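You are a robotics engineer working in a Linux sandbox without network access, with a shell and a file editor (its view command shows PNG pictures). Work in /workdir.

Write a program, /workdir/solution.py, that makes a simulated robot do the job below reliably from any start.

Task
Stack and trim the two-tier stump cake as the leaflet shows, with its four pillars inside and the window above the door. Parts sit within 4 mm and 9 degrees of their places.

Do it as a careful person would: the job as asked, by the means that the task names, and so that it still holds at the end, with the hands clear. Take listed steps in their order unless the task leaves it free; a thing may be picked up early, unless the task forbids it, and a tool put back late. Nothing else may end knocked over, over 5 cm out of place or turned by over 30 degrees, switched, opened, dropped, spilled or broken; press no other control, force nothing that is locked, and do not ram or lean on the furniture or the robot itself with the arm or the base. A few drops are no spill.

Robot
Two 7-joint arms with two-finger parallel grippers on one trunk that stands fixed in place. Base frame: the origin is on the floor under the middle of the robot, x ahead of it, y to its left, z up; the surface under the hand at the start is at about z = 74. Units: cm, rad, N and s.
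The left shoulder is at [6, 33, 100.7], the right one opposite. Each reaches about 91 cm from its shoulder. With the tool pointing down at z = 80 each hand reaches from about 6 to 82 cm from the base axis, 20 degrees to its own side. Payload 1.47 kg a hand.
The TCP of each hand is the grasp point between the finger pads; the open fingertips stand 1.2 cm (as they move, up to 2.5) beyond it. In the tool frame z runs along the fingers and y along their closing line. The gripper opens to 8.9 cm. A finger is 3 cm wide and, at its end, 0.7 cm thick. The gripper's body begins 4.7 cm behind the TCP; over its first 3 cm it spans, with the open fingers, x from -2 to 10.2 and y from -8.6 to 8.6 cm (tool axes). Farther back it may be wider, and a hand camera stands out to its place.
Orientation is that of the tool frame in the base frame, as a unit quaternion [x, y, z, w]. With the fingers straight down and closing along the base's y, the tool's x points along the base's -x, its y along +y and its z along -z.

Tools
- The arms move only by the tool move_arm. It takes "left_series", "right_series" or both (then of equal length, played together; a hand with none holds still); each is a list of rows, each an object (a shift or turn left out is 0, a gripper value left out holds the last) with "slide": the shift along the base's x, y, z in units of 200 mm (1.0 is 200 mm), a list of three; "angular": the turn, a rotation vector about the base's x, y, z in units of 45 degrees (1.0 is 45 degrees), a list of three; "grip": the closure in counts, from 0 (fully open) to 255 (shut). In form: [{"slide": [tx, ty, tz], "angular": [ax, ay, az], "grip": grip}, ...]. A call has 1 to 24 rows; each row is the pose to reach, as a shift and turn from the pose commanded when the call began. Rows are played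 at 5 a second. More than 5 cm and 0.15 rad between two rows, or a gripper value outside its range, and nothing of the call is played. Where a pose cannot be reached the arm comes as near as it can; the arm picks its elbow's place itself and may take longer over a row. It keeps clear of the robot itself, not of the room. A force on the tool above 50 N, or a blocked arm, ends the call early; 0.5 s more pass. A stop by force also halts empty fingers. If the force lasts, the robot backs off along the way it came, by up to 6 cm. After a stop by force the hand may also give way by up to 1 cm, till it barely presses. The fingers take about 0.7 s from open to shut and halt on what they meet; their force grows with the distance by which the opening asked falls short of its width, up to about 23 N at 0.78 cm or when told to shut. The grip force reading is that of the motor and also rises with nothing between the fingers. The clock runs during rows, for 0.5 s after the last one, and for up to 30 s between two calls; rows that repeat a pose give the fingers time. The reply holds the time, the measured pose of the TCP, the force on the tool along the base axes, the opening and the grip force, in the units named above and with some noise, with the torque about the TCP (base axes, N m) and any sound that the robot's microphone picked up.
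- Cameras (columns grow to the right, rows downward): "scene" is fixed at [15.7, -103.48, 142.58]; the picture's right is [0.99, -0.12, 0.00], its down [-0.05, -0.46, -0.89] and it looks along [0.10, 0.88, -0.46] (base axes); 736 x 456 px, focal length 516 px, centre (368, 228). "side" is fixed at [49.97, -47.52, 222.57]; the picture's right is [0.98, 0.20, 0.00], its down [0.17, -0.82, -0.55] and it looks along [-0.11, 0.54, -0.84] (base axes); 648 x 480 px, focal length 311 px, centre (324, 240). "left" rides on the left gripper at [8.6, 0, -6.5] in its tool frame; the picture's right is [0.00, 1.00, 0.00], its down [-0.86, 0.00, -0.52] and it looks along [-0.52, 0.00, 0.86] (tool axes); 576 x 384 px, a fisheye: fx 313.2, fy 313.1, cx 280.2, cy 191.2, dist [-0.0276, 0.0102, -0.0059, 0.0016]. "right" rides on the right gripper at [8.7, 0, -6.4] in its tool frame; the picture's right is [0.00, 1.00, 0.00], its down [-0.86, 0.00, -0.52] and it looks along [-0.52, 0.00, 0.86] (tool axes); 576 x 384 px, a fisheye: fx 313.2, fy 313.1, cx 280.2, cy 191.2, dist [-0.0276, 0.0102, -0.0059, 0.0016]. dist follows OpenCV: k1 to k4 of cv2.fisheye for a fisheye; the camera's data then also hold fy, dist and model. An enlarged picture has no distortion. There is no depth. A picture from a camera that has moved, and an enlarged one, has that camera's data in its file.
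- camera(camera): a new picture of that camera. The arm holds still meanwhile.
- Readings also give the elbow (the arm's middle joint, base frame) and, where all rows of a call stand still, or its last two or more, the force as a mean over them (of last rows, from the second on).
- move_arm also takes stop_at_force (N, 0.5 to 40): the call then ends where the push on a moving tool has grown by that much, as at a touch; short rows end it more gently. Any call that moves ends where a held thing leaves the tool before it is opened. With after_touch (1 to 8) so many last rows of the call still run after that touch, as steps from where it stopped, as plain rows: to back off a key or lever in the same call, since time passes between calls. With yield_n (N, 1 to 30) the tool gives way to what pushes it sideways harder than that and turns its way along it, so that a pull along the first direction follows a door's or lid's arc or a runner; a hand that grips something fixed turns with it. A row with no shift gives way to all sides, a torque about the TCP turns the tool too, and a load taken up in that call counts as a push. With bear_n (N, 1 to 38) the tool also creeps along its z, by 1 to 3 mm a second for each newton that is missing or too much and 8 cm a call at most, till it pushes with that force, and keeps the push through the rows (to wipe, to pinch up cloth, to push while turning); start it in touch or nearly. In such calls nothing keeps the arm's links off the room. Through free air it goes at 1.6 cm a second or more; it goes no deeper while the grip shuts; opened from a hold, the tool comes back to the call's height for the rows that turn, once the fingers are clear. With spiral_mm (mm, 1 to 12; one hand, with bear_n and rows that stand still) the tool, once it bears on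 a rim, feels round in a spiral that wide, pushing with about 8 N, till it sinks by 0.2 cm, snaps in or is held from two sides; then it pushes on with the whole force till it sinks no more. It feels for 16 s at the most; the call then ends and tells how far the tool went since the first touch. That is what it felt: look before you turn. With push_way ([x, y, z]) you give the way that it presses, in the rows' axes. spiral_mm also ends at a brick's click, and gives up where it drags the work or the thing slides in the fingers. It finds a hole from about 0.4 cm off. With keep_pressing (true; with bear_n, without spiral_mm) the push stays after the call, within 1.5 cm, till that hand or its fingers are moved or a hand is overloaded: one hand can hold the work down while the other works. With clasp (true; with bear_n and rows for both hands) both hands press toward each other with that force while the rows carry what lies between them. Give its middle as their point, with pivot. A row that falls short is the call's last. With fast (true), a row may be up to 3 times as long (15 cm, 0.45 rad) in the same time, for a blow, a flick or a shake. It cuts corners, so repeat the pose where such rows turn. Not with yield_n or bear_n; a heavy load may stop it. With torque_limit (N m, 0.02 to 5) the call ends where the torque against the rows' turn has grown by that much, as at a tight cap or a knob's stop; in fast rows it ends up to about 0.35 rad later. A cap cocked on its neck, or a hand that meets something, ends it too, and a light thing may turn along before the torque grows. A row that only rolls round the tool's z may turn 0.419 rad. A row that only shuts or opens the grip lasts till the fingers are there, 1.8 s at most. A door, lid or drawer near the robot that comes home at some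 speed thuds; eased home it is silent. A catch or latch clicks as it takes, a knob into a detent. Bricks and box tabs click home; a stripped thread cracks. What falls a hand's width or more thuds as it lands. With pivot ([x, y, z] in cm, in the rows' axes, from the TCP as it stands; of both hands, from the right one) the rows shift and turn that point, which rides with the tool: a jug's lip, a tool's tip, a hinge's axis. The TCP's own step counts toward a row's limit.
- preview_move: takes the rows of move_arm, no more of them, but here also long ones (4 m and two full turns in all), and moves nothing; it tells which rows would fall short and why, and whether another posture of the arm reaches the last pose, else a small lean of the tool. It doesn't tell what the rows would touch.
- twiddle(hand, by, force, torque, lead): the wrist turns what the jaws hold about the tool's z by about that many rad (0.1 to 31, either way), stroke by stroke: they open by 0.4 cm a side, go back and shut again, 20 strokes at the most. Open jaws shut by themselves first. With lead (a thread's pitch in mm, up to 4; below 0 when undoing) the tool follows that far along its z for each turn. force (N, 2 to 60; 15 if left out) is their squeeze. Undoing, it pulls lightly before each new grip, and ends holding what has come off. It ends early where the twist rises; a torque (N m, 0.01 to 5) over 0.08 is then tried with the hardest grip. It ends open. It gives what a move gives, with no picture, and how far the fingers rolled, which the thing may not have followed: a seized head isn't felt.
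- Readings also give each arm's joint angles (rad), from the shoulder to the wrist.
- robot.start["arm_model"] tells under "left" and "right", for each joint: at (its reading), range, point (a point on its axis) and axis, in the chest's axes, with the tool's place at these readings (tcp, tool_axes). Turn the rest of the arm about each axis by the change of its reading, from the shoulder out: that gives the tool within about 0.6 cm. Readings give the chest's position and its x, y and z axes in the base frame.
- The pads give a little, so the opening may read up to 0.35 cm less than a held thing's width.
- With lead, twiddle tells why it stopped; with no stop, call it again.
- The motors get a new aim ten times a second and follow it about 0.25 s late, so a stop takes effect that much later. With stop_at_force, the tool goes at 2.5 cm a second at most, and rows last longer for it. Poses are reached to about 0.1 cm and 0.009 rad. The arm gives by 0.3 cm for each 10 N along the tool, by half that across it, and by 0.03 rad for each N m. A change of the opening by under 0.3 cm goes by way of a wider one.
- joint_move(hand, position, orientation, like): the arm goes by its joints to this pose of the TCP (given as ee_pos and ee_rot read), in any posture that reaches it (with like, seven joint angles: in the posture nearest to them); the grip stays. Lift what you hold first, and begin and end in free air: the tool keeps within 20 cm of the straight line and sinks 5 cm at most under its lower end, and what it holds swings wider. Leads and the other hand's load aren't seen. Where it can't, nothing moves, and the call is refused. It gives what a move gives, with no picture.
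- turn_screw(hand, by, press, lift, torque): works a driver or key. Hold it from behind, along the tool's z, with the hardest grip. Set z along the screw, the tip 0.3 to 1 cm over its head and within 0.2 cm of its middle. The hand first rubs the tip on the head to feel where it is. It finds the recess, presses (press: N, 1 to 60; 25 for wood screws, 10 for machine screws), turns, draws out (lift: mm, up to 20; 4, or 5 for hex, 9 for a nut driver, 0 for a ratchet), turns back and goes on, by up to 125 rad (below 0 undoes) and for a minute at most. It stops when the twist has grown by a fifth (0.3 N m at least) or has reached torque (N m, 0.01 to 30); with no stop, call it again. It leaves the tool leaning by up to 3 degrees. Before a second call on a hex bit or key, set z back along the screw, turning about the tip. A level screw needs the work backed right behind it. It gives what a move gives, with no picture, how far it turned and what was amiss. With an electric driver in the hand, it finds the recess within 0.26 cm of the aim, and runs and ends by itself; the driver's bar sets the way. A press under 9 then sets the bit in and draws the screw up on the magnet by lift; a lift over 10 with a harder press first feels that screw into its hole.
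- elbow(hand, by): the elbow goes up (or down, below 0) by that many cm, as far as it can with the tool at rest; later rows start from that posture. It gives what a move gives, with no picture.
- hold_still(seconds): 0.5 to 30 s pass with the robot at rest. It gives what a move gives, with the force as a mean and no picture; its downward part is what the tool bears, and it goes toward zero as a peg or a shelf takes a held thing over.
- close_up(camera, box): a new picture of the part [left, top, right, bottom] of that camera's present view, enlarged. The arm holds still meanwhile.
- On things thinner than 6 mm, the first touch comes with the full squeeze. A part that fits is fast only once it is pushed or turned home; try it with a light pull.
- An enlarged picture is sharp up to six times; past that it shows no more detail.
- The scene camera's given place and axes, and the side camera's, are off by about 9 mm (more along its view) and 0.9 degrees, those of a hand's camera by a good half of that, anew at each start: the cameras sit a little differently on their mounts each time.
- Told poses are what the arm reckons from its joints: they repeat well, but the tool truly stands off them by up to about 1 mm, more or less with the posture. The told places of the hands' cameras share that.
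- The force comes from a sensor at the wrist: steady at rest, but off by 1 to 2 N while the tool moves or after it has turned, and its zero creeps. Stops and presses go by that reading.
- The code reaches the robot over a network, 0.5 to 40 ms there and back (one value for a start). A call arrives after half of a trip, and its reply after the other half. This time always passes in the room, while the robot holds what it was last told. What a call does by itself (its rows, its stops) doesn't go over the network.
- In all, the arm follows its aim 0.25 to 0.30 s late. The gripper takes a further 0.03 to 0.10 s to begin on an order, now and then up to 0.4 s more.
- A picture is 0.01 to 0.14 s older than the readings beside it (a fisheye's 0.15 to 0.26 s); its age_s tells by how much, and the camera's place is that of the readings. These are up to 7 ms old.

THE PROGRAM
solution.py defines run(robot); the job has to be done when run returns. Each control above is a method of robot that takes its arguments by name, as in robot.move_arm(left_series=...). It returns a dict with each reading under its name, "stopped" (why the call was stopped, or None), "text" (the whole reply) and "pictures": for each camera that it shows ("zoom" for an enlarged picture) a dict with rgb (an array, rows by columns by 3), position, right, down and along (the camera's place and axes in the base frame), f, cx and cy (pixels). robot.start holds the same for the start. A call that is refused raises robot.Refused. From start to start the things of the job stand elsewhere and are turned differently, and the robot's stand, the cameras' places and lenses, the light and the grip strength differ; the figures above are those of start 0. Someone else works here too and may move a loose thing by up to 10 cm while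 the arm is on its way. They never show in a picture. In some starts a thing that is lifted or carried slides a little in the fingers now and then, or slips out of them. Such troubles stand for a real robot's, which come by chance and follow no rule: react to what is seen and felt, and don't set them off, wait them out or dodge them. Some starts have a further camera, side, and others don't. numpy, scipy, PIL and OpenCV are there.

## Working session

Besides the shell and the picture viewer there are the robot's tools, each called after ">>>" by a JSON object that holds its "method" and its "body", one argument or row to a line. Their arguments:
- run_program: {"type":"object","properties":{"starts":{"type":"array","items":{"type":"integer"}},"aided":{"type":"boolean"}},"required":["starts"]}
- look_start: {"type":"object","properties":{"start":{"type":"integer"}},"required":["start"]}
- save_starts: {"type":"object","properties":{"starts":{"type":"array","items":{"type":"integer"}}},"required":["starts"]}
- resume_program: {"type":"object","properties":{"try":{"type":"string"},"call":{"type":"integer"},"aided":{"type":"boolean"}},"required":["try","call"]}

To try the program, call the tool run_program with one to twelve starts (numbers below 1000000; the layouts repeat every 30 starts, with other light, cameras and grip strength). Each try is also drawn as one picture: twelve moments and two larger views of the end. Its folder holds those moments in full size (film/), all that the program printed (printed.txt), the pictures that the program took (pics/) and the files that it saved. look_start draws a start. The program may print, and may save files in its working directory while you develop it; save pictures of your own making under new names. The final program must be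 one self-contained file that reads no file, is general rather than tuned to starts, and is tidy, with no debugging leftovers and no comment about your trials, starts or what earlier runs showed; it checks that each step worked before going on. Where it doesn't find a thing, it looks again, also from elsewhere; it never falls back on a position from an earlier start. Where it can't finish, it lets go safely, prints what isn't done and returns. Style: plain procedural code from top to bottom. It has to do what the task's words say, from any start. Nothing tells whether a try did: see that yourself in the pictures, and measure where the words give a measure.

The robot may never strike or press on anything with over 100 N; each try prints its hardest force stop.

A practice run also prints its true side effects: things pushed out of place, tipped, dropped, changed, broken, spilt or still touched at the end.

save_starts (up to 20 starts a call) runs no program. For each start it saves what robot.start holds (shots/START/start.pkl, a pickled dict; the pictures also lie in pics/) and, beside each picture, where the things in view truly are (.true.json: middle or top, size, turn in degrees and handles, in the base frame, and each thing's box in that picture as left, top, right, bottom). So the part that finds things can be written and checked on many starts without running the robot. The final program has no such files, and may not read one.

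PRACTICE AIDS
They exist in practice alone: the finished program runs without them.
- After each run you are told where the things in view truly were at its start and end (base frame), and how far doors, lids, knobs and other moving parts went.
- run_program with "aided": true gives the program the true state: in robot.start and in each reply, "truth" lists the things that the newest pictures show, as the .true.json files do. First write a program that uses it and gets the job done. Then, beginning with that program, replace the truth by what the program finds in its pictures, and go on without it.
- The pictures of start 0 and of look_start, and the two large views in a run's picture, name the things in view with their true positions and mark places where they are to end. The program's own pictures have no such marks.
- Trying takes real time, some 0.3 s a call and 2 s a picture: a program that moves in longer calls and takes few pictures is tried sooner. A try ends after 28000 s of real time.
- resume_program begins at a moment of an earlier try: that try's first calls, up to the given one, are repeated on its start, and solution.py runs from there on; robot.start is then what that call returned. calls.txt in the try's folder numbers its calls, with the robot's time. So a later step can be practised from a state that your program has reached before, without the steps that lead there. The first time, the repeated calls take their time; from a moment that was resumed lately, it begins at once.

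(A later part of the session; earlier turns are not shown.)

```bash
cd /workdir/dev; cat src/d_find.py
```

```text
# ---------------------------------------------------------------- finding the things

CELL = 0.2
HOLES = {"cake": [(PILLAR_HOLES, 1.09), (TOADSTOOL_HOLES, 0.46)], "tier": [(CANDLE_HOLES, 0.625)]}
# For each look of a loose part: the usual area of its first colour, and the turns in which it can rest.
RESTING = {
    "door": (14.0, [turn(x=angle) for angle in (0, -43, 112)] + [turn(y=angle) for angle in (-90, 90)]),
    "fungus": (5.5, [turn()]),
    "upturned": (4.0, [turn(y=180)]),
    "toadstool": (5.5, [turn(x=73), turn(), turn(x=160)]),
    "candle": (6.0, [turn(x=90), turn()]),
    "pillar": (16.0, [turn(x=90)]),
}


def add_thing(kind, pose=None, shape=None, base=None):
    thing = dict(kind=kind, pose=pose, shape=shape or SHAPES[kind], base=base,
                 held=None, done=False, rough=False, lost=None, moves=0, misses=[])
    state["things"].append(thing)
    return thing


def things_of(*kinds):
    return [thing for thing in state["things"] if thing["kind"] in kinds]


def move_thing(thing, pose):
    """Gives a thing a new pose and takes along what stands on it."""
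    for rider in state["things"]:
        if rider["base"] is thing:
            move_thing(rider, pose @ inv(thing["pose"]) @ rider["pose"])
    thing["pose"] = pose


def grid_of(xs, ys, cell=CELL):
    x, y = np.meshgrid(np.arange(*xs, cell), np.arange(*ys, cell))
    return np.stack([x, y, 0 * x], -1)


def from_above(pic, image, grid, height, bodies=()):
    """A picture's image laid on a level plane, and where that plane is in plain sight."""
    points, eye = grid + (0, 0, height), pic["pose"][:3, 3]
    pixels, sights = project(pic, points), (points[::3, ::3] - eye).reshape(-1, 3)
    lengths = norm(sights, axis=1)
    free = cast(pic["fingers"] + list(bodies), eye, sights / lengths[:, None])[1] > lengths - 0.5
    free = free.reshape(points[::3, ::3].shape[:2]).repeat(3, 0).repeat(3, 1)[:grid.shape[0], :grid.shape[1]]
    return sample(image, pixels), free & within(pic, pixels)


def mean_of(layers):
    """The mean of (image, in sight) pairs."""
    return sum(image * seen for image, seen in layers) / np.maximum(sum(seen * 1.0 for _, seen in layers), 1)


def colour_map(pics, colour, grid, heights, bodies=()):
    return mean_of([from_above(pic, likeness(pic, colour), grid, z, bodies) for pic in pics for z in heights])


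def hole_map(pics, radius, grid, height):
    """How much each place on a plane looks like a dark hole of a radius."""
    disc = cv2.getStructuringElement(cv2.MORPH_ELLIPSE, (2 * round(radius / CELL) + 5,) * 2)
    layers = []
    for pic in pics:
        bright, seen = from_above(pic, np.log(pic["rgb"][..., 0] + 12), grid, height)
        darker = cv2.morphologyEx(bright, cv2.MORPH_BLACKHAT, disc).clip(0, 0.9)
        layers.append((cv2.GaussianBlur(darker, (0, 0), 0.55 * radius / CELL), seen))
    return np.sqrt(mean_of(layers))


def best_match(layers, grid, yaws):
    """The level pose at which the (map, spots, weight) layers have the highest mean, and that mean."""
    best, pad, (rows, columns) = (-1.0, None), round(10 / CELL), grid.shape[:2]
    padded = [np.pad(image * weight / len(spots), pad).astype(np.float32) for image, spots, weight in layers]
    for yaw in yaws:
        total = np.zeros((rows, columns), np.float32)
        for image, (_, spots, _) in zip(padded, layers):
            for i, j in np.round(np.array(spots) @ turn(z=yaw)[:2, :2].T / CELL + pad).astype(int):
                total += image[j:j + rows, i:i + columns]
        if total.max() > best[0]:
            best = total.max(), shift(*grid.reshape(-1, 3)[total.argmax()]) @ turn(z=yaw)
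    return best[1], best[0] / sum(weight for _, _, weight in layers)


def find_tier(kind, pics, grid, heights, yaws=np.arange(0, 360, 2.5)):
    """The large or the small tier by the pattern of its holes, with its top at one of some heights."""
    found = []
    for height in heights:
        layers = [(hole_map(pics, radius, grid, height), spots, len(spots)) for spots, radius in HOLES[kind]]
        if kind == "tier":
            moss = cv2.dilate(colour_map(pics, "moss", grid, [height]), np.ones((3, 3)))
            layers.append((moss, lathe([(3.95, 0)], sides=16)[:, :2], 2))
        pose, score = best_match(layers, grid, yaws)
        found.append((shift(z=height - (TIER_HEIGHT if kind == "tier" else 0)) @ pose, score))
    return max(found, key=lambda entry: entry[1])


def find_rack(pics, grid, rack):
    """The rack, by what stands in it and by its empty holes. None if it isn't seen."""
    riders = [thing for thing in state["things"] if thing["base"] is rack]
    bodies, table = obstacles(rack, *riders), state["table"]
    layers = [(np.maximum(colour_map(pics, SHAPES[kind][0]["colour"], grid, table + np.array(heights), bodies),
                          hole_map(pics, radius, grid, table + RACK_TOP)), RACK_PLACES[kind], weight)
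              for kind, heights, radius, weight in (("pillar", (4, 6, 8), 1.05, 2), ("candle", (3.5, 5, 6.3), 0.55, 3))]
    pose, score = best_match(layers, grid, np.arange(0, 360, 2.0))
    shape = rack["shape"] + [moved(piece, inv(rack["pose"]) @ thing["pose"]) for thing in riders for piece in thing["shape"]]
    return fit(pics, shape, shift(z=table) @ pose, (1, 1, 0.01, 0.03, 0.03, 3), bodies)[0] if score > 0.35 else None


def find_leaflet(pics, cake):
    """The middle of the leaflet's lower edge: where a white sheet, 42 wide, begins behind the cake."""
    x, y = cake["pose"][:2, 3]
    grid = grid_of((x + 5, x + 40), (y - 40, y + 40), 0.5)
    layers = [from_above(pic, likeness(pic, "white"), grid, state["table"], obstacles(*things_of("room"))) for pic in pics]
    vote = np.where(np.any([seen for _, seen in layers], axis=0), np.minimum(mean_of(layers) - 0.25, 0.25), 0.0)
    sheet = np.zeros((97, 17))
    sheet[6:-6, 2:8], sheet[6:-6, 8:] = -1, 0.7
    sheet[:6, 8:] = sheet[-6:, 8:] = -2
    scores = ndimage.correlate(vote, sheet, mode="constant")[50:-50, 14:-14]
    return shift(*grid[50:-50, 14:-14].reshape(-1, 3)[scores.argmax()][:2], state["table"])


def find_boards(pics, grid):
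    """The flat marble boards, as low slabs that the fingers should keep off."""
    bodies = obstacles(*things_of("board", "door", "fungus", "toadstool"))
    grey = colour_map(pics, "white", grid, [state["table"] + 0.8], bodies) > 0.45
    grey = cv2.morphologyEx(grey.astype(np.uint8), cv2.MORPH_CLOSE, np.ones((5, 5)))
    grey = cv2.morphologyEx(grey, cv2.MORPH_OPEN, cv2.getStructuringElement(cv2.MORPH_ELLIPSE, (13, 13)))
    boards = []
    for contour in cv2.findContours(grey, cv2.RETR_EXTERNAL, cv2.CHAIN_APPROX_SIMPLE)[0]:
        (i, j), sides, yaw = cv2.minAreaRect(contour)
        a, b = (np.array(sides) + 1) * CELL / 2
        if 4 < min(a, b) < 6.5 and max(a, b) < 14:
            pose = shift(grid[0, 0, 0] + i * CELL, grid[0, 0, 1] + j * CELL, state["table"]) @ turn(z=yaw)
            boards.append((pose, [solid("board", box((-a, a), (-b, b), (0, 0.8)))]))
    return boards


def on_table(point, margin=0.0):
    """Whether a point is over the part of the table that the arms can serve."""
    return margin - 44 < point[0] - things_of("room")[0]["pose"][0, 3] < 19.5 - margin and abs(point[1]) < 72 - margin


def blobs(pic, kind):
    """Places of the patches in a picture that have the colour and about the size of a loose part."""
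    patches = cv2.morphologyEx((likeness(pic, SHAPES[kind][0]["colour"]) > 0.5).astype(np.uint8),
                               cv2.MORPH_OPEN, np.ones((2, 2) if pic["dist"] is not None else (5, 5)))
    count, _, sizes, middles = cv2.connectedComponentsWithStats(patches)
    if count < 2:
        return []
    eye, rays = pic["pose"][:3, 3], rays_of(pic, middles[1:])
    bodies = obstacles(*[thing for thing in things_of(*RESTING) if not thing["done"] and not thing["base"]])
    first, far = cast(bodies + pic["fingers"], eye, rays)
    found = []
    for thing in things_of(kind):
        if thing["done"] or thing["base"]:
            first[norm(np.cross(rays, apply(thing["pose"], thing["shape"][0]["middle"]) - eye), axis=1) < 2] = -1
    for ray, index, distance, pixels in zip(rays, first, far, sizes[1:, cv2.CC_STAT_AREA]):
        if 0 <= index < len(bodies) and bodies[index][1]["colour"] in ("table", "board", "plain", "dark"):
            distance -= (2.5 if kind == "door" else 1.2) / max(0.3, -ray[2])
            share = pixels * (distance / pic["f"][0]) ** 2 / RESTING[kind][0]
            if 0.2 < share < 1.9 and on_table(eye + ray * distance):
                found.append((eye + ray * distance, min(share, 1.0)))
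    return found


def sightings(pics, kind):
    """The places where pictures show a loose part that isn't yet done, the likeliest first."""
    groups = []
    for point, weight in sorted((blob for pic in pics for blob in blobs(pic, kind)), key=lambda blob: -blob[1]):
        group = next((group for group in groups if norm(group[0][0][:2] - point[:2]) < 3), None)
        if group is None:
            groups.append([(point, weight)])
        else:
            group.append((point, weight))
    groups.sort(key=lambda group: -sum(weight ** 2 for _, weight in group))
    return [np.average([point for point, _ in group], 0, [weight for _, weight in group]) for group in groups]


def ground_of(grid, bodies):
    """A grid laid over the tops of some solids and into the rack's holes."""
    eye, rack = np.array([50, 0, 1e4]), things_of("rack")[0]
    sights = (grid + (0, 0, state["table"]) - eye).reshape(-1, 3)
    rays = sights / norm(sights, axis=1, keepdims=True)
    tops = (eye[2] + rays[:, 2] * cast(bodies, eye, rays)[1]).clip(state["table"]).reshape(grid.shape[:2])
    for place in apply(rack["pose"], [(x, y, 0) for places in RACK_PLACES.values() for x, y in places]):
        tops[(norm(grid[..., :2] - place[:2], axis=2) < 1.4) & (tops < place[2] + RACK_TOP + 0.1)] = place[2] + RACK_FLOOR
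    return np.dstack([grid[..., :2], tops])


def circling(image, radius):
    """A map's values at eight places around each of its cells."""
    return [np.roll(image, (j, i), (0, 1)) for i, j in np.round(lathe([(radius / CELL, 0)], sides=8)[:, :2]).astype(int)]


def find_standing(kind, pics, grid):
    """The (pose, score) of places where a pillar's bright rim or a candle's shaft shows that it stands on end."""
    bodies, total, views = obstacles(), 0, 0
    ground = ground_of(grid, bodies)
    for pic in pics:
        if kind == "pillar":
            white, seen = from_above(pic, likeness(pic, "white"), ground, 9.15, bodies)
            bright = from_above(pic, np.log(pic["rgb"].mean(2) + 12), ground, 9.15)[0]
            rim, white = (circling(cv2.dilate(image, np.ones((2, 2))), 0.8) for image in (bright, white))
            score = ((np.min(rim, 0) - np.max(circling(bright, 0.25), 0)) / 0.6).clip(0, 1) * np.mean(white, 0)
        else:
            layers = [from_above(pic, likeness(pic, "yellow", True), ground, z, bodies) for z in (2.6, 3.9, 5.2, 6.5)]
            shaft, seen = mean_of(layers), np.all([seen for _, seen in layers], 0)
            score = (shaft - np.mean(circling(shaft, 1.2), 0)).clip(0)
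        total, views = total + cv2.dilate(score * seen, np.ones((3, 3))), views + seen
    scores = cv2.blur(total / np.sqrt(np.maximum(views, 2)), (3, 3)) / 1.6
    peaks = (scores == ndimage.maximum_filter(scores, 15)) & (scores > 0.33)
    return [(shift(*place), score) for place, score in zip(ground[peaks], scores[peaks])
            if clearance(place[None] + (0, 0, 4), bodies) > 0.2]


def afloat(shape, pose, slack):
    """1 for a pose that keeps a shape above the table, within slack, and less for one that sinks it."""
    return math.exp(min(0, corners_of(shape, pose)[:, 2].min() + slack - state["table"]) / 2)


def level_spin(kind, pose):
    """A round part's pose, spun about its own axis so that its y axis is level."""
    if kind in ("door", "fungus") or not 15 < tilt_of(pose) < 172:
        return pose
    return pose @ turn(z=math.degrees(math.atan2(pose[2, 1], pose[2, 0])))


def recognise(thing, look, pics, middle):
    """The pose of a loose part whose coloured piece is at about middle, and how well it fits."""
    shape, others = SHAPES[look], obstacles(thing, *things_of("room", "board"))
    around, guesses = middle + box(*[(-4.5, 4.5)] * 2, (-1, 1)), []
    for rest in RESTING[look][1]:
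        poses = [shift(*middle) @ turn(z=yaw) @ rest @ shift(*-shape[0]["middle"]) for yaw in range(0, 360, 15)]
        guesses += [(colour_match(pics, shape, pose, others, around) * afloat(shape, pose, 1.5), pose) for pose in poses]
    fits = []
    for _, guess in sorted(guesses, key=lambda guess: -guess[0]):
        if len(fits) < 5 and all(norm(turn_of(guess @ inv(tried))) > 35 for _, _, tried in fits):
            pose, _ = fit(pics, shape, guess, (1, 1, 1, 25, 25, 25), others, reach=1.0)
            pose, support = fit(pics, shape, pose, (1, 1, 1, 25, 25, 25), others, reach=0.4)
            fits.append((support * colour_match(pics, shape, pose, others, around) ** 0.5 * afloat(shape, pose, 0.8), pose, guess))
    score, pose, _ = max(fits, key=lambda entry: entry[0])
    return level_spin(thing["kind"], pose), score


def inspect(thing):
    """Looks from two or more sides at a loose part and measures it. False if it isn't there."""
    look = "upturned" if thing["kind"] == "fungus" and tilt_of(thing["pose"]) > 100 else thing["kind"]
    point = apply(thing["pose"], SHAPES[look][0]["middle"])
    looks, pics, normal, push = [], [], 0.02 * np.eye(3), 0.02 * point
    while len(pics) < 3 and len(looks) - len(pics) < 2:
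        pic = view(HANDS, point + lathe([(5.0, 0)], sides=8), looks, skip=[thing])
        if not pic:
            break
        looks.append(pic)
        near = [place for place, _ in blobs(pic, look) if norm(place[:2] - point[:2]) < 4.5]
        if near:
            pics.append(pic)
            eye = pic["pose"][:3, 3]
            ray = min(near, key=lambda place: norm(place - point)) - eye
            across = np.eye(3) - np.outer(ray, ray) / (ray @ ray)
            normal, push = normal + across, push + across @ eye
            point = np.linalg.solve(normal, push)
        if near and len(pics) > 1:
            pose, score = recognise(thing, look, pics, point)
            if score > (0.65 if len(pics) == 2 else 0.45):
                thing["pose"] = pose
                return True
    return False


def table_grid():
    wall = things_of("room")[0]["pose"][0, 3] + 19.5
    return grid_of((wall - 62, wall - 1), (-72, 72))


def survey():
    """Plain pictures of the whole table, from both hands."""
    wall, pics = things_of("room")[0]["pose"][0, 3] + 19.5, []
    nudge = np.array([(0, 0), (5, -7), (-4, 7)][state["surveys"] % 3])
    state["surveys"] += 1
    for hand in sorted(HANDS, key=lambda hand: abs(tool_of(hand)[1, 3])):
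        side = 1 if hand == "left" else -1
        places = [(wall - back, across * side) for back, across in ((42, 14), (20, 34), (42, 46))]
        for place in [thing["lost"] + (4, 8 * side) for thing in state["things"] if thing["lost"] is not None] + places:
            target = np.r_[place + nudge, state["table"]]
            choices = [(abs(math.sin(math.radians(heading))) * 4 + abs(pitch + 15) / 15 + (distance - 36) / 6,
                        viewpoint(target, distance, heading, pitch))
                       for heading, pitch, distance in itertools.product(range(0, 360, 20), (-15, 0, 15), (36, 42))]
            if go_to_best([hand], choices):
                pics.append(snap(hand))
    return pics


def hole_places(thing):
    return corners_of([piece for piece in thing["shape"] if piece["colour"] == "dark"], thing["pose"], 0.8)


def hole_views(hand, cake):
    """Pictures of the cake's holes from many sides, each with the holes' pixels and cm per pixel there."""
    ways = np.array(list(itertools.product(range(0, 360, 30), (-32, -10, 14), (-22, 0, 22), (23, 34))), float)
    marks = np.c_[np.cos(np.radians(ways[:, 0])), np.sin(np.radians(ways[:, 0])), ways[:, 1:] / (28, 28, 14)]
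    used, seen = [], []
    while len(seen) < 6 and len(used) < 14:
        middle = apply(cake["pose"], (0, -0.7, 0))
        poses = [viewpoint(middle, distance, heading, pitch, roll) for heading, pitch, roll, distance in ways]
        novelty = np.min([norm(marks - marks[k], axis=1) for k in used], axis=0) if used else 0 * ways[:, 0]
        if not go_to_best([hand], list(zip(-4 * novelty, poses))):
            break
        used.append(int(np.argmin([norm(pose - tool_of(hand)) for pose in poses])))
        pic = zoom(hand, hole_places(cake))
        grid = grid_of(middle[0] + np.array([-12, 12]), middle[1] + np.array([-12, 12]))
        pose, score = find_tier("cake", [pic], grid, [middle[2]])
        pose, support = fit([pic], cake["shape"], pose, (1, 1, 1, 3, 3, 3), reach=0.4)
        if score > 0.5 and support > 0.7 and norm(pose[:2, 3] - cake["pose"][:2, 3]) < 2.5:
            pixels = project(pic, apply(pose, CAKE_HOLES))
            seen.append((pic, pixels, within(pic, pixels, 20) * norm(middle - pic["pose"][:3, 3]) / pic["f"][0]))
        elif (pose := find_cake([snap(hand)], 0.65)) is not None:
            cake["pose"] = pose
    return seen


def calibrate(cake):
    """Finds the cake, how the hand cameras sit and how the joints read off. False if the pictures disagree."""
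    seen = {hand: hole_views(hand, cake) for hand in HANDS}
    likely = np.tile([0.45, 0.45, 0.8] + [0.35] * 3 + [0.06] * 7, 2)

    def errors(x):
        places, misses = apply(cake["pose"] @ shift(*x[:3]) @ turn(z=x[3]), CAKE_HOLES), []
        for hand, own in zip(HANDS, x[4:].reshape(2, 13)):
            for pic, pixels, scale in seen[hand]:
                pose = drift(hand, pic["joints"], own[6:]) @ pic["told"] @ motion(own[:6])
                misses.append((project(dict(pic, pose=pose), places) - pixels) * scale[:, None] / 0.02)
        return np.r_[np.ravel(misses), x[4:] / likely]

    best = least_squares(errors, np.zeros(30))
    if best.cost > 250 or min(len(views) for views in seen.values()) < 4:
        return False
    cake["pose"] = cake["pose"] @ shift(*best.x[:3]) @ turn(z=best.x[3])
    for hand, own in zip(HANDS, best.x[4:].reshape(2, 13)):
        state["mount"][hand], state["bias"][hand] = motion(own[:6]), own[6:]
    return True


def find_cake(pics, least):
    """The large tier by its holes, or by the small tier's once that covers them. None if it scores too low."""
    known, top = things_of("cake")[0]["pose"], state["table"] + CAKE_HEIGHT
    grid, yaws = grid_of((25, 85), (-36, 36)), np.arange(0, 360, 2.5)
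    if known is not None:
        grid = grid_of(known[0, 3] + np.array([-20, 20]), known[1, 3] + np.array([-20, 20]))
        yaws = heading_of(known) + np.arange(-35, 36, 2.5)
    if any(tier["done"] for tier in things_of("tier")):
        pose, score = find_tier("tier", pics, grid, [top + TIER_SEAT[2, 3] + TIER_HEIGHT], yaws)
        pose = pose @ inv(TIER_SEAT)
    else:
        pose, score = find_tier("cake", pics, grid, [top], yaws)
    return pose if score > least else None


def find_ring(pics):
    """The pastry ring by its bright rim. None if it isn't seen."""
    grid = table_grid()
    rim = colour_map(pics, "white", grid, [state["table"] + 4], obstacles(*things_of("ring")))
    rim = np.sqrt(cv2.morphologyEx(rim.astype(np.float32), cv2.MORPH_TOPHAT, np.ones((5, 5))).clip(0))
    pose, score = best_match([(rim, lathe([(4.15, 0)])[:, :2], 1)], grid, [0])
    return shift(z=state["table"]) @ pose if score > 0.25 else None


def take_stock():
    """Surveys the table and notes where everything is that isn't yet on the cake."""
    pics, grid = survey(), table_grid()
    room, cake, tier, rack, ring = (things_of(kind)[0] for kind in ("room", "cake", "tier", "rack", "ring"))
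    pose = find_cake(pics, 0.65)
    if pose is not None and norm(pose[:2, 3] - cake["pose"][:2, 3]) > 1:
        move_thing(cake, pose)
    if not tier["done"] and not tier["held"]:
        heights = np.array([4, 2.5, 1] + ([CAKE_HEIGHT + 0.8] if state["surveys"] > 1 else []))
        pose, score = find_tier("tier", pics, grid, state["table"] + TIER_HEIGHT + heights)
        tier["pose"] = pose if score > 0.52 else None
        if score > 0.52 and abs(pose[2, 3] - state["table"] - 4) < 0.5:
            ring["pose"] = shift(*pose[:2, 3], state["table"])
        elif ring["pose"] is None:
            ring["pose"] = find_ring(pics)
    pose = find_rack(pics, grid, rack)
    if pose is not None:
        move_thing(rack, pose)
    if state["surveys"] == 1:
        room["pose"] = find_leaflet(pics, cake)
    state["things"] = [thing for thing in state["things"] if thing["kind"] != "board"]
    for pose, shape in find_boards(pics, grid):
        add_thing("board", pose, shape)
    for kind in ("door", "fungus", "toadstool", "pillar", "candle"):
        loose = [thing for thing in things_of(kind) if not (thing["done"] or thing["base"] or thing["held"])]
        for thing in loose:
            thing["pose"], thing["rough"] = None, True
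        found = find_standing(kind, pics, grid) if loose and kind in RACK_PLACES else []
        for look in [kind] + ["upturned"] * (kind == "fungus" and state["surveys"] > 1) if loose else ():
            for point in sightings(pics, look)[:len(loose) + 2]:
                showing = [pic for pic in pics if any(norm(point - place) < 3.5 for place, _ in blobs(pic, look))]
                found += [recognise(loose[0], look, showing, point)] if showing else []
        places = state["places"][kind] = []
        for pose, _ in sorted(found, key=lambda entry: -entry[1]):
            if all(norm((pose - other)[:3, 3]) > 1.5 for other in places):
                places.append(pose)
        for thing in loose:
            thing["pose"] = places.pop(0) if places else None
```

```bash
cd /workdir/dev; sed -n 1,330p src/e_task.py
```

```text
# ---------------------------------------------------------------- choosing grips

# For each part: the way it goes in (its own axes), how deep, and the sideways offsets tried if it won't.
ROUND_TRIES = [(0, 0), (0.2, 0), (-0.2, 0), (0, 0.2), (0, -0.2), (0.4, 0), (-0.4, 0)]
SLOT_TRIES = ([(0, 0), (0.15, 0), (-0.15, 0)] + list(itertools.product((0, 0.15, -0.15), (0.22, -0.22)))
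              + [(0.3, 0), (-0.3, 0), (0.45, 0)])
WAYS = {
    "pillar": ((0, 0, -1), 9.0, ROUND_TRIES),
    "tier": ((0, 0, -1), 1.0, ROUND_TRIES),
    "door": ((0, 1, 0), 2.8, SLOT_TRIES),
    "fungus": ((0, 1, 0), 2.8, SLOT_TRIES),
    "toadstool": ((0, 0, -1), 2.13, ROUND_TRIES),
    "candle": ((0, 0, -1), 2.0, ROUND_TRIES),
}
HOVER = 7.0
# The fingers are told to shut only so much beyond a part's width: cake crushes.
SQUEEZE = {"pillar": 0.75, "tier": 0.97, "door": 0.9, "fungus": 0.8, "toadstool": 0.72, "candle": 0.65}
SOFT = 0.96  # Cake and marzipan then give to about this share of their width.


def grips_of(kind):
    """The ways to hold a part, as tool poses in its frame. Grips of a family differ only by a spin."""
    grips = []

    def add(tips, width, cost, spins=(0,), slack=1.2, lead=0.0, carry_only=False):
        family, pressed = len(grips), width if kind in RACK_PLACES else SOFT * width
        grips.extend(dict(tool=turn(z=spin) @ tips @ shift(z=-fingertip(pressed)), width=width, pressed=pressed,
                          opening=min(FULL_OPEN, width + slack), shut=width - min(SQUEEZE[kind], 0.55 + 0.11 * width),
                          cost=cost, lead=lead, family=family, carry_only=carry_only) for spin in spins)

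    around = range(0, 360, 15)
    if kind in ("pillar", "candle"):
        radius, top = (0.9, 9.15) if kind == "pillar" else (0.45, 6.6)
        for pitch in (0, 12, -12):
            add(shift(z=top - 1.6) @ aim(0, pitch), 2 * radius, abs(pitch) / 8, around)
        for pitch in (45, 60):
            bite = (radius - 0.12) / (math.sin(math.radians(pitch)) + math.cos(math.radians(pitch)))
            add(shift(z=top - 1.2) @ aim(0, pitch) @ shift(1.55 - bite, 0, bite), 2 * radius, 5 + pitch / 30, around, 1.0)
        for share, pitch in itertools.product((0.5, 0.15, 0.85), (90, -90)):
            add(shift(z=share * top) @ aim(0, pitch) @ shift(z=radius - 0.12), 2 * radius, 1 + 3 * abs(share - 0.5),
                (0, 180), 0.8, carry_only=True)
    elif kind == "tier":
        for heading in around:
            if abs(abs((heading + 90) % 360 - 180) - 79) > 35:
                add(shift(z=2.8) @ aim(heading) @ shift(1.7), 8.85, 0, lead=2.2)
    elif kind == "toadstool":
        for pitch, slack in itertools.product((38, 50, 28, 62, 73), (1.2, 0.7)):
            add(shift(z=2.67) @ aim(0, pitch) @ shift(0.4, 0, 0.75), 3.2, abs(pitch - 42) / 15 + 1.2 - slack, around, slack)
        for pitch, side in itertools.product((55, 73, 90, 105, 120, 135), (1, -1)):
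            if pitch <= 90:
                add(shift(z=0.4) @ aim(0, side * pitch) @ shift(z=0.3), 1.7, 1.5, around, 0.8, carry_only=True)
            add(shift(z=2.67) @ aim(0, side * pitch) @ shift(-0.7 * side * (pitch > 100), 0, 0.6), 3.2, 1, around, carry_only=True)
    elif kind == "fungus":
        for lift, slack in itertools.product((0, 0.2, 0.4), (1.2, 0.7)):
            extra = 4 * lift + 1.2 - slack
            for pitch, y, cost in ((4, -1.7, 0), (0, -1.7, 0.2), (11, -1.55, 0.8), (-8, -1.9, 0.8)):
                z = -0.42 + lift + 1.55 * math.sin(math.radians(abs(pitch)))
                add(shift(0, y, z) @ aim(90, pitch), 4.76, cost + extra, slack=slack)
            for heading, pitch in itertools.product((90, 270, 60, 120, 240, 300), (0, 20, -20)):
                add(shift(0, -1.27, -0.42 + lift) @ aim(heading, pitch) @ shift(-0.9 * np.sign(pitch), 0, -abs(pitch) / 85),
                    4.76 if heading % 90 == 0 else 4.5, 0.5 + extra + abs(pitch) / 20, slack=slack, carry_only=True)
        for heading in (90, 270):
            add(shift(0, 1.8, -0.35) @ aim(heading), 1.58, 1.5, slack=1.0, carry_only=True)
            add(shift(0, -1.27, 0.7) @ turn(y=180) @ aim(heading), 4.76, 0.5, carry_only=True)
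        for pitch in (55, 62):
            add(shift(0, -0.9, 0.72) @ turn(y=180) @ aim(90, pitch) @ shift(1.55), 4.76, 1, carry_only=True)
    else:
        for pitch, slack in itertools.product((15, 10, 22, 30), (1.4, 0.8)):
            corner = shift(0, -0.08, -1.8 + 2.7 * math.tan(math.radians(pitch)))
            add(corner @ aim(90, pitch) @ shift(1.55), 3.58, abs(pitch - 15) / 10 + 1.4 - slack, slack=slack)
        for heading, pitch in itertools.product((90, 270), range(-100, 101, 20)):
            add(shift(0, -0.46, 0.2) @ aim(heading, pitch) @ shift(z=0.9), 3.58, 1, slack=1.4, carry_only=True)
        for heading, pitch in itertools.product((0, 180), (0, 45, -45, 60, -60, 90, -90)):
            add(shift(0, -0.46, 0.69) @ aim(heading, pitch) @ shift(z=-0.3 - abs(pitch) / 150), 1.0, 1.5, carry_only=True)
    return grips


def stop_short(thing, part_pose, tool):
    """How far short of its place a part must be let go, so that the fingers stay off the cake."""
    if thing["kind"] != "pillar":
        return 0.0
    points = apply(tool, hand_skin(1.8))
    points = points[norm(points[:, :2] - things_of("cake")[0]["pose"][:2, 3], axis=1) < 10.5]
    return max(0.0, part_pose[2, 3] + 9.35 - points[:, 2].min(initial=np.inf))


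def split_at(bodies, height):
    """The solids that reach no higher than about a height, and the others."""
    low = [apply(pose, piece["corners"])[:, 2].max() < height + 0.3 for pose, piece in bodies]
    return list(itertools.compress(bodies, low)), list(itertools.compress(bodies, np.logical_not(low)))


def grip_costs(thing, pose, grips, hands, placing):
    """For each hand, how awkward each grip is with the part at a pose; infinite if it can't be made."""
    way, depth, _ = WAYS[thing["kind"]]
    way = pose[:3, :3] @ way
    unsure = [other for other in state["things"] if other["kind"] == "board" or other["rough"]]
    below, firm = split_at(obstacles(thing, *unsure), state["table"] if placing else corners_of(thing["shape"], pose)[:, 2].min())
    soft = [body for other in unsure if other is not thing and other["pose"] is not None
            for body in placed(other["shape"], other["pose"])]
    costs, ends = np.full(len(grips), np.inf), []
    for k, grip in enumerate(grips):
        tool = pose @ grip["tool"]
        if placing:
            tool = shift(*-way * stop_short(thing, pose, tool)) @ tool
        stations = [tool @ shift(grip["lead"], 0, -back) for back in (0, HOVER / 2, HOVER)]
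        stations += [shift(*-way * (depth + 1.5)) @ pose @ grip["tool"] if placing else shift(z=6) @ tool]
        ends += [tool, stations[2], stations[3]]
        lean = 180 - tilt_of(tool)
        if lean > 75 or (placing and grip["carry_only"]):
            continue
        opened = hand_skin(grip["opening"])
        points = np.vstack([apply(tool, hand_skin(grip["pressed"])), apply(tool, opened)])
        floor_gap = clearance(points, below, enough=0.03)
        if floor_gap < -0.12:
            continue
        points = np.vstack([points] + [apply(station, opened) for station in stations])
        gap = clearance(points, firm, enough=1.2)
        if gap > 0.1:
            soft_gap = clearance(points, soft, enough=0.5)
            costs[k] = (2 * (1.2 - gap) + 4 * (0.5 - max(soft_gap, 0)) + 6 * (soft_gap < 0) + 15 * (0.03 - floor_gap) + lean / 45
                        + (0 if placing else grip["cost"] + 2 * thing["misses"].count(grip["family"])))
    result, good = {hand: costs + thing["misses"].count(hand) for hand in hands}, np.flatnonzero(costs < np.inf)
    for hand in hands if len(good) else ():
        joints, awkward = postures(hand, [ends[3 * k + n] for k in good for n in range(3)])
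        for k, three, cost in zip(good, joints.reshape(-1, 3, 7), awkward.reshape(-1, 3).max(1)):
            smooth = abs(three - three[0]).max() < 0.7
            result[hand][k] += cost if cost < np.inf and smooth and arm_clearance(hand, three, firm + below) > 0.7 else np.inf
    return result


def best_pair(grips, first, second):
    """The cheapest (cost, hand, grip, other grip) of one family that serves at two poses."""
    best = (np.inf, None, None, None)
    families = np.array([grip["family"] for grip in grips])
    for hand, family in itertools.product(first, np.unique(families)):
        members = np.flatnonzero(families == family)
        i, j = (members[costs[hand][members].argmin()] for costs in (first, second))
        cost = first[hand][i] + second[hand][j] + 0.4 * (hand != state["busy"])
        if cost < best[0]:
            best = (cost, hand, grips[i], grips[j])
    return best


def free_spots(thing, rest):
    """Poses for a part, tilted like rest, on free bits of the table: near it, and in easy reach of either hand."""
    bodies, grid = split_at(obstacles(thing), state["table"])[1], table_grid()[::10, ::10].reshape(-1, 3)
    spots = [(room, spot) for spot in grid + (0, 0, state["table"] + 0.5) if spot[0] > grid[0, 0] + 8 and abs(spot[1]) < 50
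             and (room := clearance(spot[None], bodies, enough=9)) > 5.5]
    corners, chosen = corners_of(thing["shape"], rest), []
    rest = shift(*-corners.mean(0)[:2], -0.5 - corners[:, 2].min()) @ rest
    for wish in (thing["pose"][:2, 3], (45, 0), (45, 30), (45, -30)):
        if spots:
            chosen.append(max(spots, key=lambda entry: entry[0] - 0.2 * norm(entry[1][:2] - wish))[1])
            spots = [entry for entry in spots if norm(entry[1] - chosen[-1]) > 8]
    return [shift(*spot) @ turn(z=yaw) @ rest for spot in chosen for yaw in range(0, 360, 45)]


def rests_of(thing):
    """The tilts in which a loose part may be set down on its way, and whether it then tips over by itself."""
    if thing["kind"] == "tier" or thing["base"]:
        return []
    if thing["kind"] == "fungus" and tilt_of(thing["pose"]) > 100:
        return [(turn(x=-74), True), (turn(y=180), False)]
    return [(RESTING[thing["kind"]][1][0], False), (thing["pose"], False)]


def plan_for(thing, goal):
    """The hand and grip to take a part with, where to take it, and whether that is its place.

    A part that lies awkwardly is first laid down elsewhere, turned so that it can be gripped well.
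    """
    grips = grips_of(thing["kind"])
    taking, placing = grip_costs(thing, thing["pose"], grips, HANDS, False), grip_costs(thing, goal, grips, HANDS, True)
    if thing["kind"] == "pillar" and tilt_of(thing["pose"]) > 45:
        flipped = thing["pose"] @ shift(z=9.15) @ turn(y=180)
        by_other_end = grip_costs(thing, flipped, grips, HANDS, False)
        if best_pair(grips, by_other_end, placing)[0] < best_pair(grips, taking, placing)[0]:
            thing["pose"], taking = flipped, by_other_end
    stops = [(goal, placing, 0)]
    best = best_pair(grips, taking, placing) + (goal, True)
    for rest, tipping in rests_of(thing):
        for spot in free_spots(thing, rest) if best[0] > 12 + 5 * thing["moves"] or not stops[1:] else ():
            if best[0] > 7 + 5 * thing["moves"]:
                resting = grip_costs(thing, spot, grips, HANDS, False)
                onward = 5 if tipping else min(best_pair(grips, resting, costs)[0] + more for _, costs, more in stops)
                stops.append((spot, resting, onward + 3))
                cost, hand, grip, other = best_pair(grips, taking, resting)
                cost += onward - 2 + 5 * thing["moves"]
                if cost < best[0]:
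                    best = (cost, hand, grip, other, spot, False)
    cost, hand, grip, other, target, final = best
    if cost == np.inf:
        return None
    return dict(hand=hand, grip=grip, final=final, cost=cost, target=target @ other["tool"] @ inv(grip["tool"]))


# ---------------------------------------------------------------- taking and placing

def neighbours(thing):
    """What may hide a thing in a picture."""
    loads = [body for other in state["things"] if other["held"] and other is not thing
             for body in placed(other["shape"], tool_of(other["held"][0]) @ other["held"][1])]
    return loads + obstacles(thing, *things_of("room", "board"))


def upright_axes(thing, pose):
    """The base's axes at the middle of a part."""
    return shift(*apply(pose, thing["shape"][0]["middle"]))


def measure_upright(thing):
    """Measures the small tier, or a pillar or candle that stands on end, from two sides. False if it isn't there."""
    pics, pose = [], thing["pose"]
    for _ in range(2):
        pic = view(HANDS, corners_of(thing["shape"], pose), pics, skip=[thing])
        if not pic:
            return False
        pics.append(pic)
    if thing["kind"] == "tier":
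        x, y, z = apply(pose, (0, 0, TIER_HEIGHT))
        pose, _ = find_tier("tier", pics, grid_of((x - 5, x + 5), (y - 5, y + 5)), z + np.arange(-1.5, 1.6, 0.75))
    pose, support = fit(pics, thing["shape"], pose, (1, 1, 1, 8, 8, 8), neighbours(thing), reach=1.0)
    if support > 0.55:
        thing["pose"] = pose
    return support > 0.55


def locate(thing):
    """Makes sure of a part's pose, looking for it anew if need be. False if it can't be found."""
    kind = thing["kind"]
    for again in range(4):
        if again:
            take_stock()
        if thing["base"] and thing["base"]["pose"][2, 3] > 0:
            return True
        while not thing["base"] and thing["pose"] is not None:
            upright = kind == "tier" or kind in RACK_PLACES and tilt_of(thing["pose"]) < 15
            if measure_upright(thing) if upright else inspect(thing):
                thing["rough"], thing["lost"] = False, None
                return True
            thing["pose"] = state["places"][kind].pop(0) if state["places"].get(kind) else None
    return False


def holds(hand, grip):
    return state["readings"][hand + "_grip_force"] > 4 and abs(opening_of(hand) - grip["pressed"]) < 0.6


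def let_go(hand, thing, grip):
    """Opens the fingers a little and draws the hand back."""
    tool = tool_of(hand)
    if thing["held"]:
        thing["pose"], thing["held"] = tool @ thing["held"][1], None
    set_opening(hand, grip["opening"])
    if grip["lead"]:
        slide(hand, tool @ shift(grip["lead"]), step=0.7)
    slide(hand, tool @ shift(grip["lead"], 0, -HOVER), step=1.5, settle=2)


def grasp(thing, hand, grip):
    """Measures a part once more from just above and grips it."""
    state["busy"] = hand
    if not travel(hand, thing["pose"] @ grip["tool"] @ shift(grip["lead"], 0, -HOVER)):
        return False
    set_opening(hand, grip["opening"])
    pic = zoom(hand, corners_of(thing["shape"], thing["pose"], 1.0))
    sigma = (0.4, 0.4, 0.02, 1.5, 1.5, 0.1) if thing["base"] else (0.3, 0.3, 0.03, 0.5, 0.5, 2)
    starts = [(x, y, 0, 0, 0, 0) for x, y in ((0.8, 0), (-0.8, 0), (0, 0.8), (0, -0.8))]
    pose, support = best_fit([pic], thing["shape"], thing["pose"], sigma, neighbours(thing),
                             upright_axes(thing, thing["pose"]), starts)
    if support < 0.55:
        return False
    thing["pose"], before = pose, pose @ grip["tool"] @ shift(grip["lead"])
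    free = slide(hand, before @ shift(z=-4.5), step=1.5) and slide(hand, before @ shift(z=-0.8), step=0.4, guard=4)
    if free and not slide(hand, before, step=0.1, guard=3):
        free = (inv(before) @ tool_of(hand))[2, 3] > -0.3
        slide(hand, tool_of(hand) @ shift(z=-0.1))
    if free and grip["lead"]:
        slide(hand, tool_of(hand) @ shift(-grip["lead"]), step=0.15, guard=2.5)
        free = (inv(before) @ tool_of(hand))[0, 3] < 0.7 - grip["lead"]
    if free:
        set_opening(hand, grip["shut"])
        if state["readings"][hand + "_grip_force"] < 8:
            set_opening(hand, grip["shut"] - 0.32)
    if not free or not holds(hand, grip):
        let_go(hand, thing, grip)
        return False
    thing["held"], thing["from"], thing["base"] = (hand, inv(tool_of(hand)) @ pose), (pose, thing["base"]), None
    return True


def lift(thing):
    """Lifts a part that has been gripped; one whose tab is in the cake is drawn out first."""
    (hand, _), cake = thing["held"], things_of("cake")[0]
    tip = apply(thing["pose"], [(0, 2.7, 0)])
    if thing["kind"] in ("door", "fungus") and clearance(tip, placed(cake["shape"][:1], cake["pose"])) < 0.1:
        if not slide(hand, shift(*-3.5 * thing["pose"][:3, 1]) @ tool_of(hand), step=0.4, guard=6):
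            return False
    return slide(hand, shift(z=3) @ tool_of(hand), step=0.5, guard=10) and slide(hand, shift(z=3) @ tool_of(hand), step=1.5)


def measure_held(thing, grip):
    """Measures how a part sits in the fingers, where it may have slid. False if it isn't seen there."""
    hand, held = thing["held"]
    share = 1 if thing["kind"] in RACK_PLACES else np.clip(opening_of(hand) / grip["width"], 0.85, 1)
    shape = [moved(piece, inv(held) @ np.diag([1, share, 1, 1]) @ held) for piece in thing["shape"]]
    tool, others = tool_of(hand), neighbours(thing)
    pic, axes = zoom(hand, corners_of(shape, tool @ held, 0.8)), tool @ shift(z=fingertip(grip["pressed"]) - 0.8)
    pose, support = fit([pic], shape, tool @ held, (0.04, 0.1, 0.04, 0.4, 0.4, 1), others, 0.3, axes)
    slid = norm((inv(axes) @ pose @ inv(tool @ held) @ axes)[[0, 2], 3]) > 0.15
    if slid or support < 0.8:
        starts = [(0, 0, 0.6, 0, 0, 0), (0, 0, 0, 0, 10, 0), (0, 0, 0, 0, -10, 0), (0.6, 0, 0, 0, 0, 0), (-0.6, 0, 0, 0, 0, 0)]
        loose = best_fit([pic], shape, tool @ held, (0.2, 0.1, 0.4, 1, 5, 3), others, axes, starts)
        if loose[1] > support + (0 if slid else 0.08):
            pose, support = loose
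    if support > 0.5:
        thing["held"] = hand, inv(tool) @ pose
    return support > 0.5


def measure_base(base, grip, hand, like):
    """Looks at the holes of the tier that a held part goes onto, and corrects the cake's pose."""
    cake = things_of("cake")[0]
    known = cake["pose"]
    for again in range(3):
        if again:
            pose = find_cake([snap(hand)] if again == 1 else survey(), 0.5)
```

```bash
cd /workdir/dev; sed -n 331,600p src/e_task.py
```

```text
            move_thing(cake, known if pose is None else pose)
        covered = base is cake and things_of("tier")[0]["done"]
        points = corners_of(base["shape"][-2:], base["pose"], 1.0) if covered else hole_places(base)
        pic = view([hand], points, skip=[base], like=like)
        if not holds(hand, grip):
            break
        if pic:
            pose, support = fit([pic], base["shape"], base["pose"], (0.5, 0.5, 0.03, 0.05, 0.05, 1), neighbours(base))
            if support > 0.55:
                move_thing(cake, pose @ inv(base["pose"]) @ cake["pose"])
                return True
    move_thing(cake, known)
    return False


def short_by(thing, goal):
    """How far a held part still is from its place, along the way it goes in."""
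    hand, held = thing["held"]
    return (goal - tool_of(hand) @ held)[:3, 3] @ goal[:3, :3] @ WAYS[thing["kind"]][0]


def feel_in(thing, grip, goal, depth):
    """Pokes gently around a hole or slot. Each time the held part's tip is in, yields the tool's pose for home."""
    hand, (way, _, tries) = thing["held"][0], WAYS[thing["kind"]]
    way = goal[:3, :3] @ way
    for a, b in tries:
        if not holds(hand, grip) or not measure_held(thing, grip):
            break
        home = goal @ inv(thing["held"][1])
        end = shift(*-way * stop_short(thing, goal, home)) @ home
        if clearance(apply(end, hand_skin(opening_of(hand))), obstacles(*things_of("board"))) < -0.2:
            break
        unsure = np.array([0.0, 0, 1]) if abs(way[2]) < 0.5 else np.cross(home[:3, 1], way)
        unsure /= norm(unsure)
        line = shift(*(a * unsure + b * np.cross(way, unsure))) @ home
        if short_by(thing, goal) > depth + 1:
            slide(hand, shift(*-way * (depth + 1.1)) @ line, step=1.0)
        slide(hand, shift(*-way * (depth + 0.45)) @ line, step=0.3, guard=4)
        went = slide(hand, shift(*-way * (depth - 0.6)) @ line, step=0.08, guard=2.5)
        if (went or short_by(thing, goal) < depth - 0.45) and holds(hand, grip):
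            yield line
        back = max(0.5, depth + 0.7 - short_by(thing, goal))
        if not holds(hand, grip) or not slide(hand, shift(*-way * back) @ tool_of(hand), step=0.3, guard=8, settle=2):
            break


def push_home(thing, grip, goal, line):
    """Pushes a part on till it touches home, or as far as the fingers may go, easing it where it binds."""
    hand, way = thing["held"][0], goal[:3, :3] @ WAYS[thing["kind"]][0]
    across = np.cross(line[:3, 1], way) / norm(np.cross(line[:3, 1], way))
    end = stop_short(thing, goal, line) or -0.5
    for ease in (0, 0.08, -0.08, 0.16, -0.16):
        eased = shift(*ease * across) @ line
        if ease:
            slide(hand, shift(*-way * (short_by(thing, goal) + 0.2)) @ eased)
        went = short_by(thing, goal) < end + 1 or slide(hand, shift(*-way * (end + 0.9)) @ eased, step=0.25, guard=4)
        if went and slide(hand, shift(*-way * end) @ eased, step=0.08, guard=3) or short_by(thing, goal) < max(end, 0) + 0.25:
            return True
    return short_by(thing, goal) < max(end, 0) + (0.5 if thing["kind"] == "tier" else 0.9)


def insert(thing, plan, base):
    """Carries a held part to the cake, measures both, and puts it in. False if it is still out."""
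    hand, grip = plan["hand"], plan["grip"]
    way, depth, _ = WAYS[thing["kind"]]
    seat = inv(base["pose"]) @ plan["target"]
    for _ in range(2):
        if not holds(hand, grip) or not measure_base(base, grip, hand, base["pose"] @ seat @ grip["tool"]):
            return False
        goal = base["pose"] @ seat
        out = -goal[:3, :3] @ way
        if travel(hand, shift(*out * (depth + 1.2) + (0, 0, 0.6)) @ goal @ inv(thing["held"][1])):
            if any(push_home(thing, grip, goal, line) for line in feel_in(thing, grip, goal, depth)):
                return True
            if holds(hand, grip):
                slide(hand, shift(*out * (depth + 1.5 - short_by(thing, goal))) @ tool_of(hand), step=0.5, guard=8)
    return False


def set_down(thing, grip, pose, base=None):
    """Lowers a held part till it rests, at a pose or else on a free spot, and lets go."""
    hand, rack = thing["held"][0], things_of("rack")[0]
    spots = ([pose] if base is None or base is rack else []) + free_spots(thing, pose)
    spot = next((spot for spot in spots if not holds(hand, grip) or travel(hand, shift(z=4) @ spot @ inv(thing["held"][1]))), None)
    if holds(hand, grip):
        line = next(feel_in(thing, grip, pose, RACK_TOP - RACK_FLOOR), None) if spot is pose and base is rack else None
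        thing["base"] = None if line is None else rack
        if line is None and spot is not None and base is not rack and measure_held(thing, grip):
            line = spot @ inv(thing["held"][1])
        if line is None or slide(hand, shift(z=0.6) @ line, step=0.4, guard=3):
            slide(hand, shift(z=-30 if line is None else -2) @ tool_of(hand), step=0.2 if line is None else 0.08, guard=2.5)
    let_go(hand, thing, grip)


def best_push(thing, points, bodies, way):
    """The (cost, length) of the push one way after which a part is gripped best and still rests safely."""
    pushes, margin = [(np.inf, 0)], min(clearance(points, bodies), 0.3) - 0.25
    for length in (3, 6, 10, 15):
        move = shift(*way * length)
        end = apply(move, points.mean(0))
        if (all_clear(between(np.eye(4), move, 1.0), points, bodies, margin) and on_table(end, 7)
                and ground_of(end[None, None] * (1, 1, 0), obstacles(thing))[0, 0, 2] > points[:, 2].min() - 3.5):
            costs = grip_costs(thing, move @ thing["pose"], grips_of(thing["kind"]), HANDS, False)
            pushes.append((min(15, *(c.min() for c in costs.values())) + 0.2 * length - 2 * clearance(apply(move, points), bodies), length))
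    return min(pushes)


def push_clear(thing):
    """Pushes a part that leaves the fingers no room toward free space, with the shut fingertips."""
    points, fingers = apply(thing["pose"], np.vstack([skin(piece, 1.0) for piece in thing["shape"]])), hand_skin(0)
    bodies, choices, moves = split_at(obstacles(thing), points[:, 2].min())[1], [], []
    for heading in range(0, 360, 15):
        way = turn(z=heading)[:3, 0]
        cost, length = best_push(thing, points, bodies, way)
        for spin, pitch, aside in itertools.product(range(0, 360, 90), (0, 20, -20), (0, 1, -1)) if length else ():
            tool = shift(*points.mean(0)) @ turn(z=heading) @ shift(y=aside) @ aim(spin, pitch) @ shift(z=-fingertip(0))
            tool = shift(z=points[:, 2].min() + 0.3 - apply(tool, fingers)[:, 2].min()) @ tool
            while clearance(apply(tool, fingers), placed(thing["shape"], thing["pose"]), enough=0.4) < 0.4:
                tool = shift(*way * -0.4) @ tool
            move = way * (length + 0.5)
            if all_clear(between(tool, shift(*move) @ tool) + [shift(z=HOVER / 2) @ tool], fingers, bodies, 0.2):
                choices.append((cost + abs(pitch) / 20 + abs(aside) + spin % 180 / 180, shift(z=HOVER) @ tool))
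                moves.append(move)
    hand = go_to_best(HANDS, choices) if choices else None
    if hand:
        above = tool_of(hand)
        move = moves[np.argmin([cost / 100 + norm(pose - above) for cost, pose in choices])]
        set_opening(hand, 0.1)
        if slide(hand, shift(z=-HOVER) @ above, step=0.3, guard=3) or slide(hand, shift(z=0.2) @ tool_of(hand)):
            start = tool_of(hand)
            slide(hand, shift(*move) @ start, step=0.4, guard=4)
            thing["pose"] = shift(*(tool_of(hand) - start)[:3, 3]) @ thing["pose"]
            slide(hand, shift(*move * -0.4 / norm(move)) @ tool_of(hand))
        slide(hand, shift(z=HOVER) @ tool_of(hand), step=1.5)


def seated(thing, goal, slack):
    """Whether a part is within slack of its place ("home"), short of it ("partly") or elsewhere (None)."""
    error, middle = inv(goal) @ thing["pose"], thing["shape"][0]["middle"]
    off = apply(error, middle) - middle
    turned = norm(turn_of(error)) if thing["kind"] in ("door", "fungus", "tier") else tilt_of(error)
    if norm(off) < slack and turned < 8:
        return "home"
    return "partly" if norm(np.cross(off, WAYS[thing["kind"]][0])) < 0.6 and norm(off) < 3 and turned < 15 else None


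def sits(thing, hand, goal):
    """Checks in one or two pictures how a part that was let go sits at its place."""
    points, axes = corners_of(thing["shape"], goal, 0.8), upright_axes(thing, goal)
    sigma = (0.1, 0.1, 0.3, 0.3, 0.3, 0.1) if thing["kind"] == "pillar" else (0.3, 0.3, 0.15, 4, 4, 4)
    starts = [np.r_[goal[:3, :3] @ WAYS[thing["kind"]][0] * -out, 0, 0, 0] for out in (0.7, 1.4)]
    pics, verdict = [zoom(hand, points)], None
    while True:
        pose, support = best_fit(pics, thing["shape"], goal, sigma, neighbours(thing), axes, starts)
        if support > 0.45:
            thing["pose"] = pose
            verdict = seated(thing, goal, 0.25 if len(pics) == 1 else 0.35)
        pic = view([hand], points, pics, skip=[thing]) if len(pics) == 1 and verdict != "home" else None
        if not pic:
            return verdict
        pics.append(pic)


def carry(thing, plan, base, seat):
    """Grips a part and takes it where the plan says. True if it is then seen to sit at its seat."""
    hand, grip, spin = plan["hand"], plan["grip"], inv(base["pose"] @ seat) @ plan["target"]
    if not grasp(thing, hand, grip):
        thing["misses"] += [hand, grip["family"]]
        if thing["base"]:
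            thing["base"] = thing["base"] if len(thing["misses"]) < 4 else None
            take_stock()
    elif not lift(thing):
        thing["misses"] += [hand, grip["family"]]
        let_go(hand, thing, grip)
        thing["pose"], thing["base"] = thing["from"]
    elif not plan["final"]:
        thing["moves"] += 1
        set_down(thing, grip, plan["target"])
    elif insert(thing, plan, base):
        let_go(hand, thing, grip)
        verdict = sits(thing, hand, base["pose"] @ seat @ spin)
        thing["base"] = base if verdict else None
        return verdict == "home"
    elif holds(hand, grip):
        thing["misses"] += [hand, grip["family"]]
        set_down(thing, grip, *thing["from"])
    else:
        thing["lost"], goal = tool_of(hand)[:2, 3], base["pose"] @ seat @ spin
        let_go(hand, thing, grip)
        if norm((thing["pose"] - goal)[:3, 3]) < WAYS[thing["kind"]][1] + 3 and sits(thing, hand, goal) == "home":
            return True
        take_stock()
    return False


def in_the_way(thing):
    """Whether a part has been lost from the fingers, or lies on the cake or its board."""
    cake = things_of("cake")[0]["pose"]
    return thing["lost"] is not None or thing["pose"] is not None and norm((thing["pose"] - cake)[:2, 3]) < 13


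def fit_part(kind, base, seat):
    """Puts one part of a kind at its seat on the large or the small tier, trying again as needed."""
    for _ in range(16):
        thing = min((thing for thing in things_of(kind) if not thing["done"]),
                    key=lambda thing: (thing["base"] is not base, len(thing["misses"]) - 8 * in_the_way(thing),
                                       thing["pose"] is None, -thing["moves"]))
        if not locate(thing):
            return False
        home = seated(thing, base["pose"] @ seat, 0.25) == "home"
        plan = None if home else plan_for(thing, base["pose"] @ seat)
        if home or plan and carry(thing, plan, base, seat):
            thing["done"], thing["base"], thing["lost"] = True, base, None
            return True
        if not plan:
            thing["misses"].append(None)
            if kind != "tier" and not thing["base"]:
                push_clear(thing)
    return False


def prepare(robot):
    """Finds the cake, calibrates both hand cameras on it and surveys the table."""
    start = robot.start
    state.clear()
    state.update({"robot": robot, "readings": dict(start), "table": 74.0, "things": [], "surveys": 0, "places": {},
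                  "busy": None, "arm": {hand: read_arm(start, hand) for hand in HANDS},
                  "bias": {hand: np.zeros(7) for hand in HANDS}, "mount": {hand: np.eye(4) for hand in HANDS}})
    state["first"] = {hand: read_picture(hand, start["pictures"][hand]) for hand in HANDS}
    state["table tint"] = {hand: table_tint(pic) for hand, pic in state["first"].items()}
    cake = add_thing("cake")
    cake["pose"] = find_cake([state["first"]["right"]], 0.55)
    for move in ((-4, -10, 2), (0, 18, 0), (8, -8, 0)):
        if cake["pose"] is None and slide("right", shift(*move) @ tool_of("right"), settle=2):
            cake["pose"] = find_cake([snap("right")], 0.55)
    if cake["pose"] is None:
        return False
    room = add_thing("room", find_leaflet(list(state["first"].values()), cake))
    if not any(calibrate(cake) for _ in range(3)):
        return False
    state["table"] = room["pose"][2, 3] = cake["pose"][2, 3] - CAKE_HEIGHT
    rack = add_thing("rack", shift(z=-100))
    for kind, places in RACK_PLACES.items():
        for x, y in places:
            add_thing(kind, rack["pose"] @ shift(x, y, RACK_FLOOR), base=rack)
    for kind in ("tier", "ring", "door") + ("fungus",) * 3 + ("toadstool",) * 2:
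        add_thing(kind)
    take_stock()
    return True


def run(robot):
    if not prepare(robot):
        print("Nothing is done: the large tier could not be found and measured.")
        return
    cake, tier = things_of("cake")[0], things_of("tier")[0]
    steps = [("pillar", cake, shift(x, y, -9.0)) for x, y in PILLAR_HOLES]
    steps += [("tier", cake, TIER_SEAT), ("door", cake, DOOR_SLOT)]
    steps += [("fungus", cake, slot) for slot in FUNGUS_SLOTS]
    steps += [("toadstool", cake, shift(x, y)) for x, y in TOADSTOOL_HOLES]
    steps += [("candle", tier, shift(x, y, TIER_HEIGHT - WAYS["candle"][1])) for x, y in CANDLE_HOLES]
    while steps and fit_part(*steps[0]):
        steps.pop(0)
    for hand in HANDS:
        park(hand)
    print("Not done: " + ", ".join(kind for kind, _, _ in steps) if steps else "The cake is stacked and trimmed.")
```

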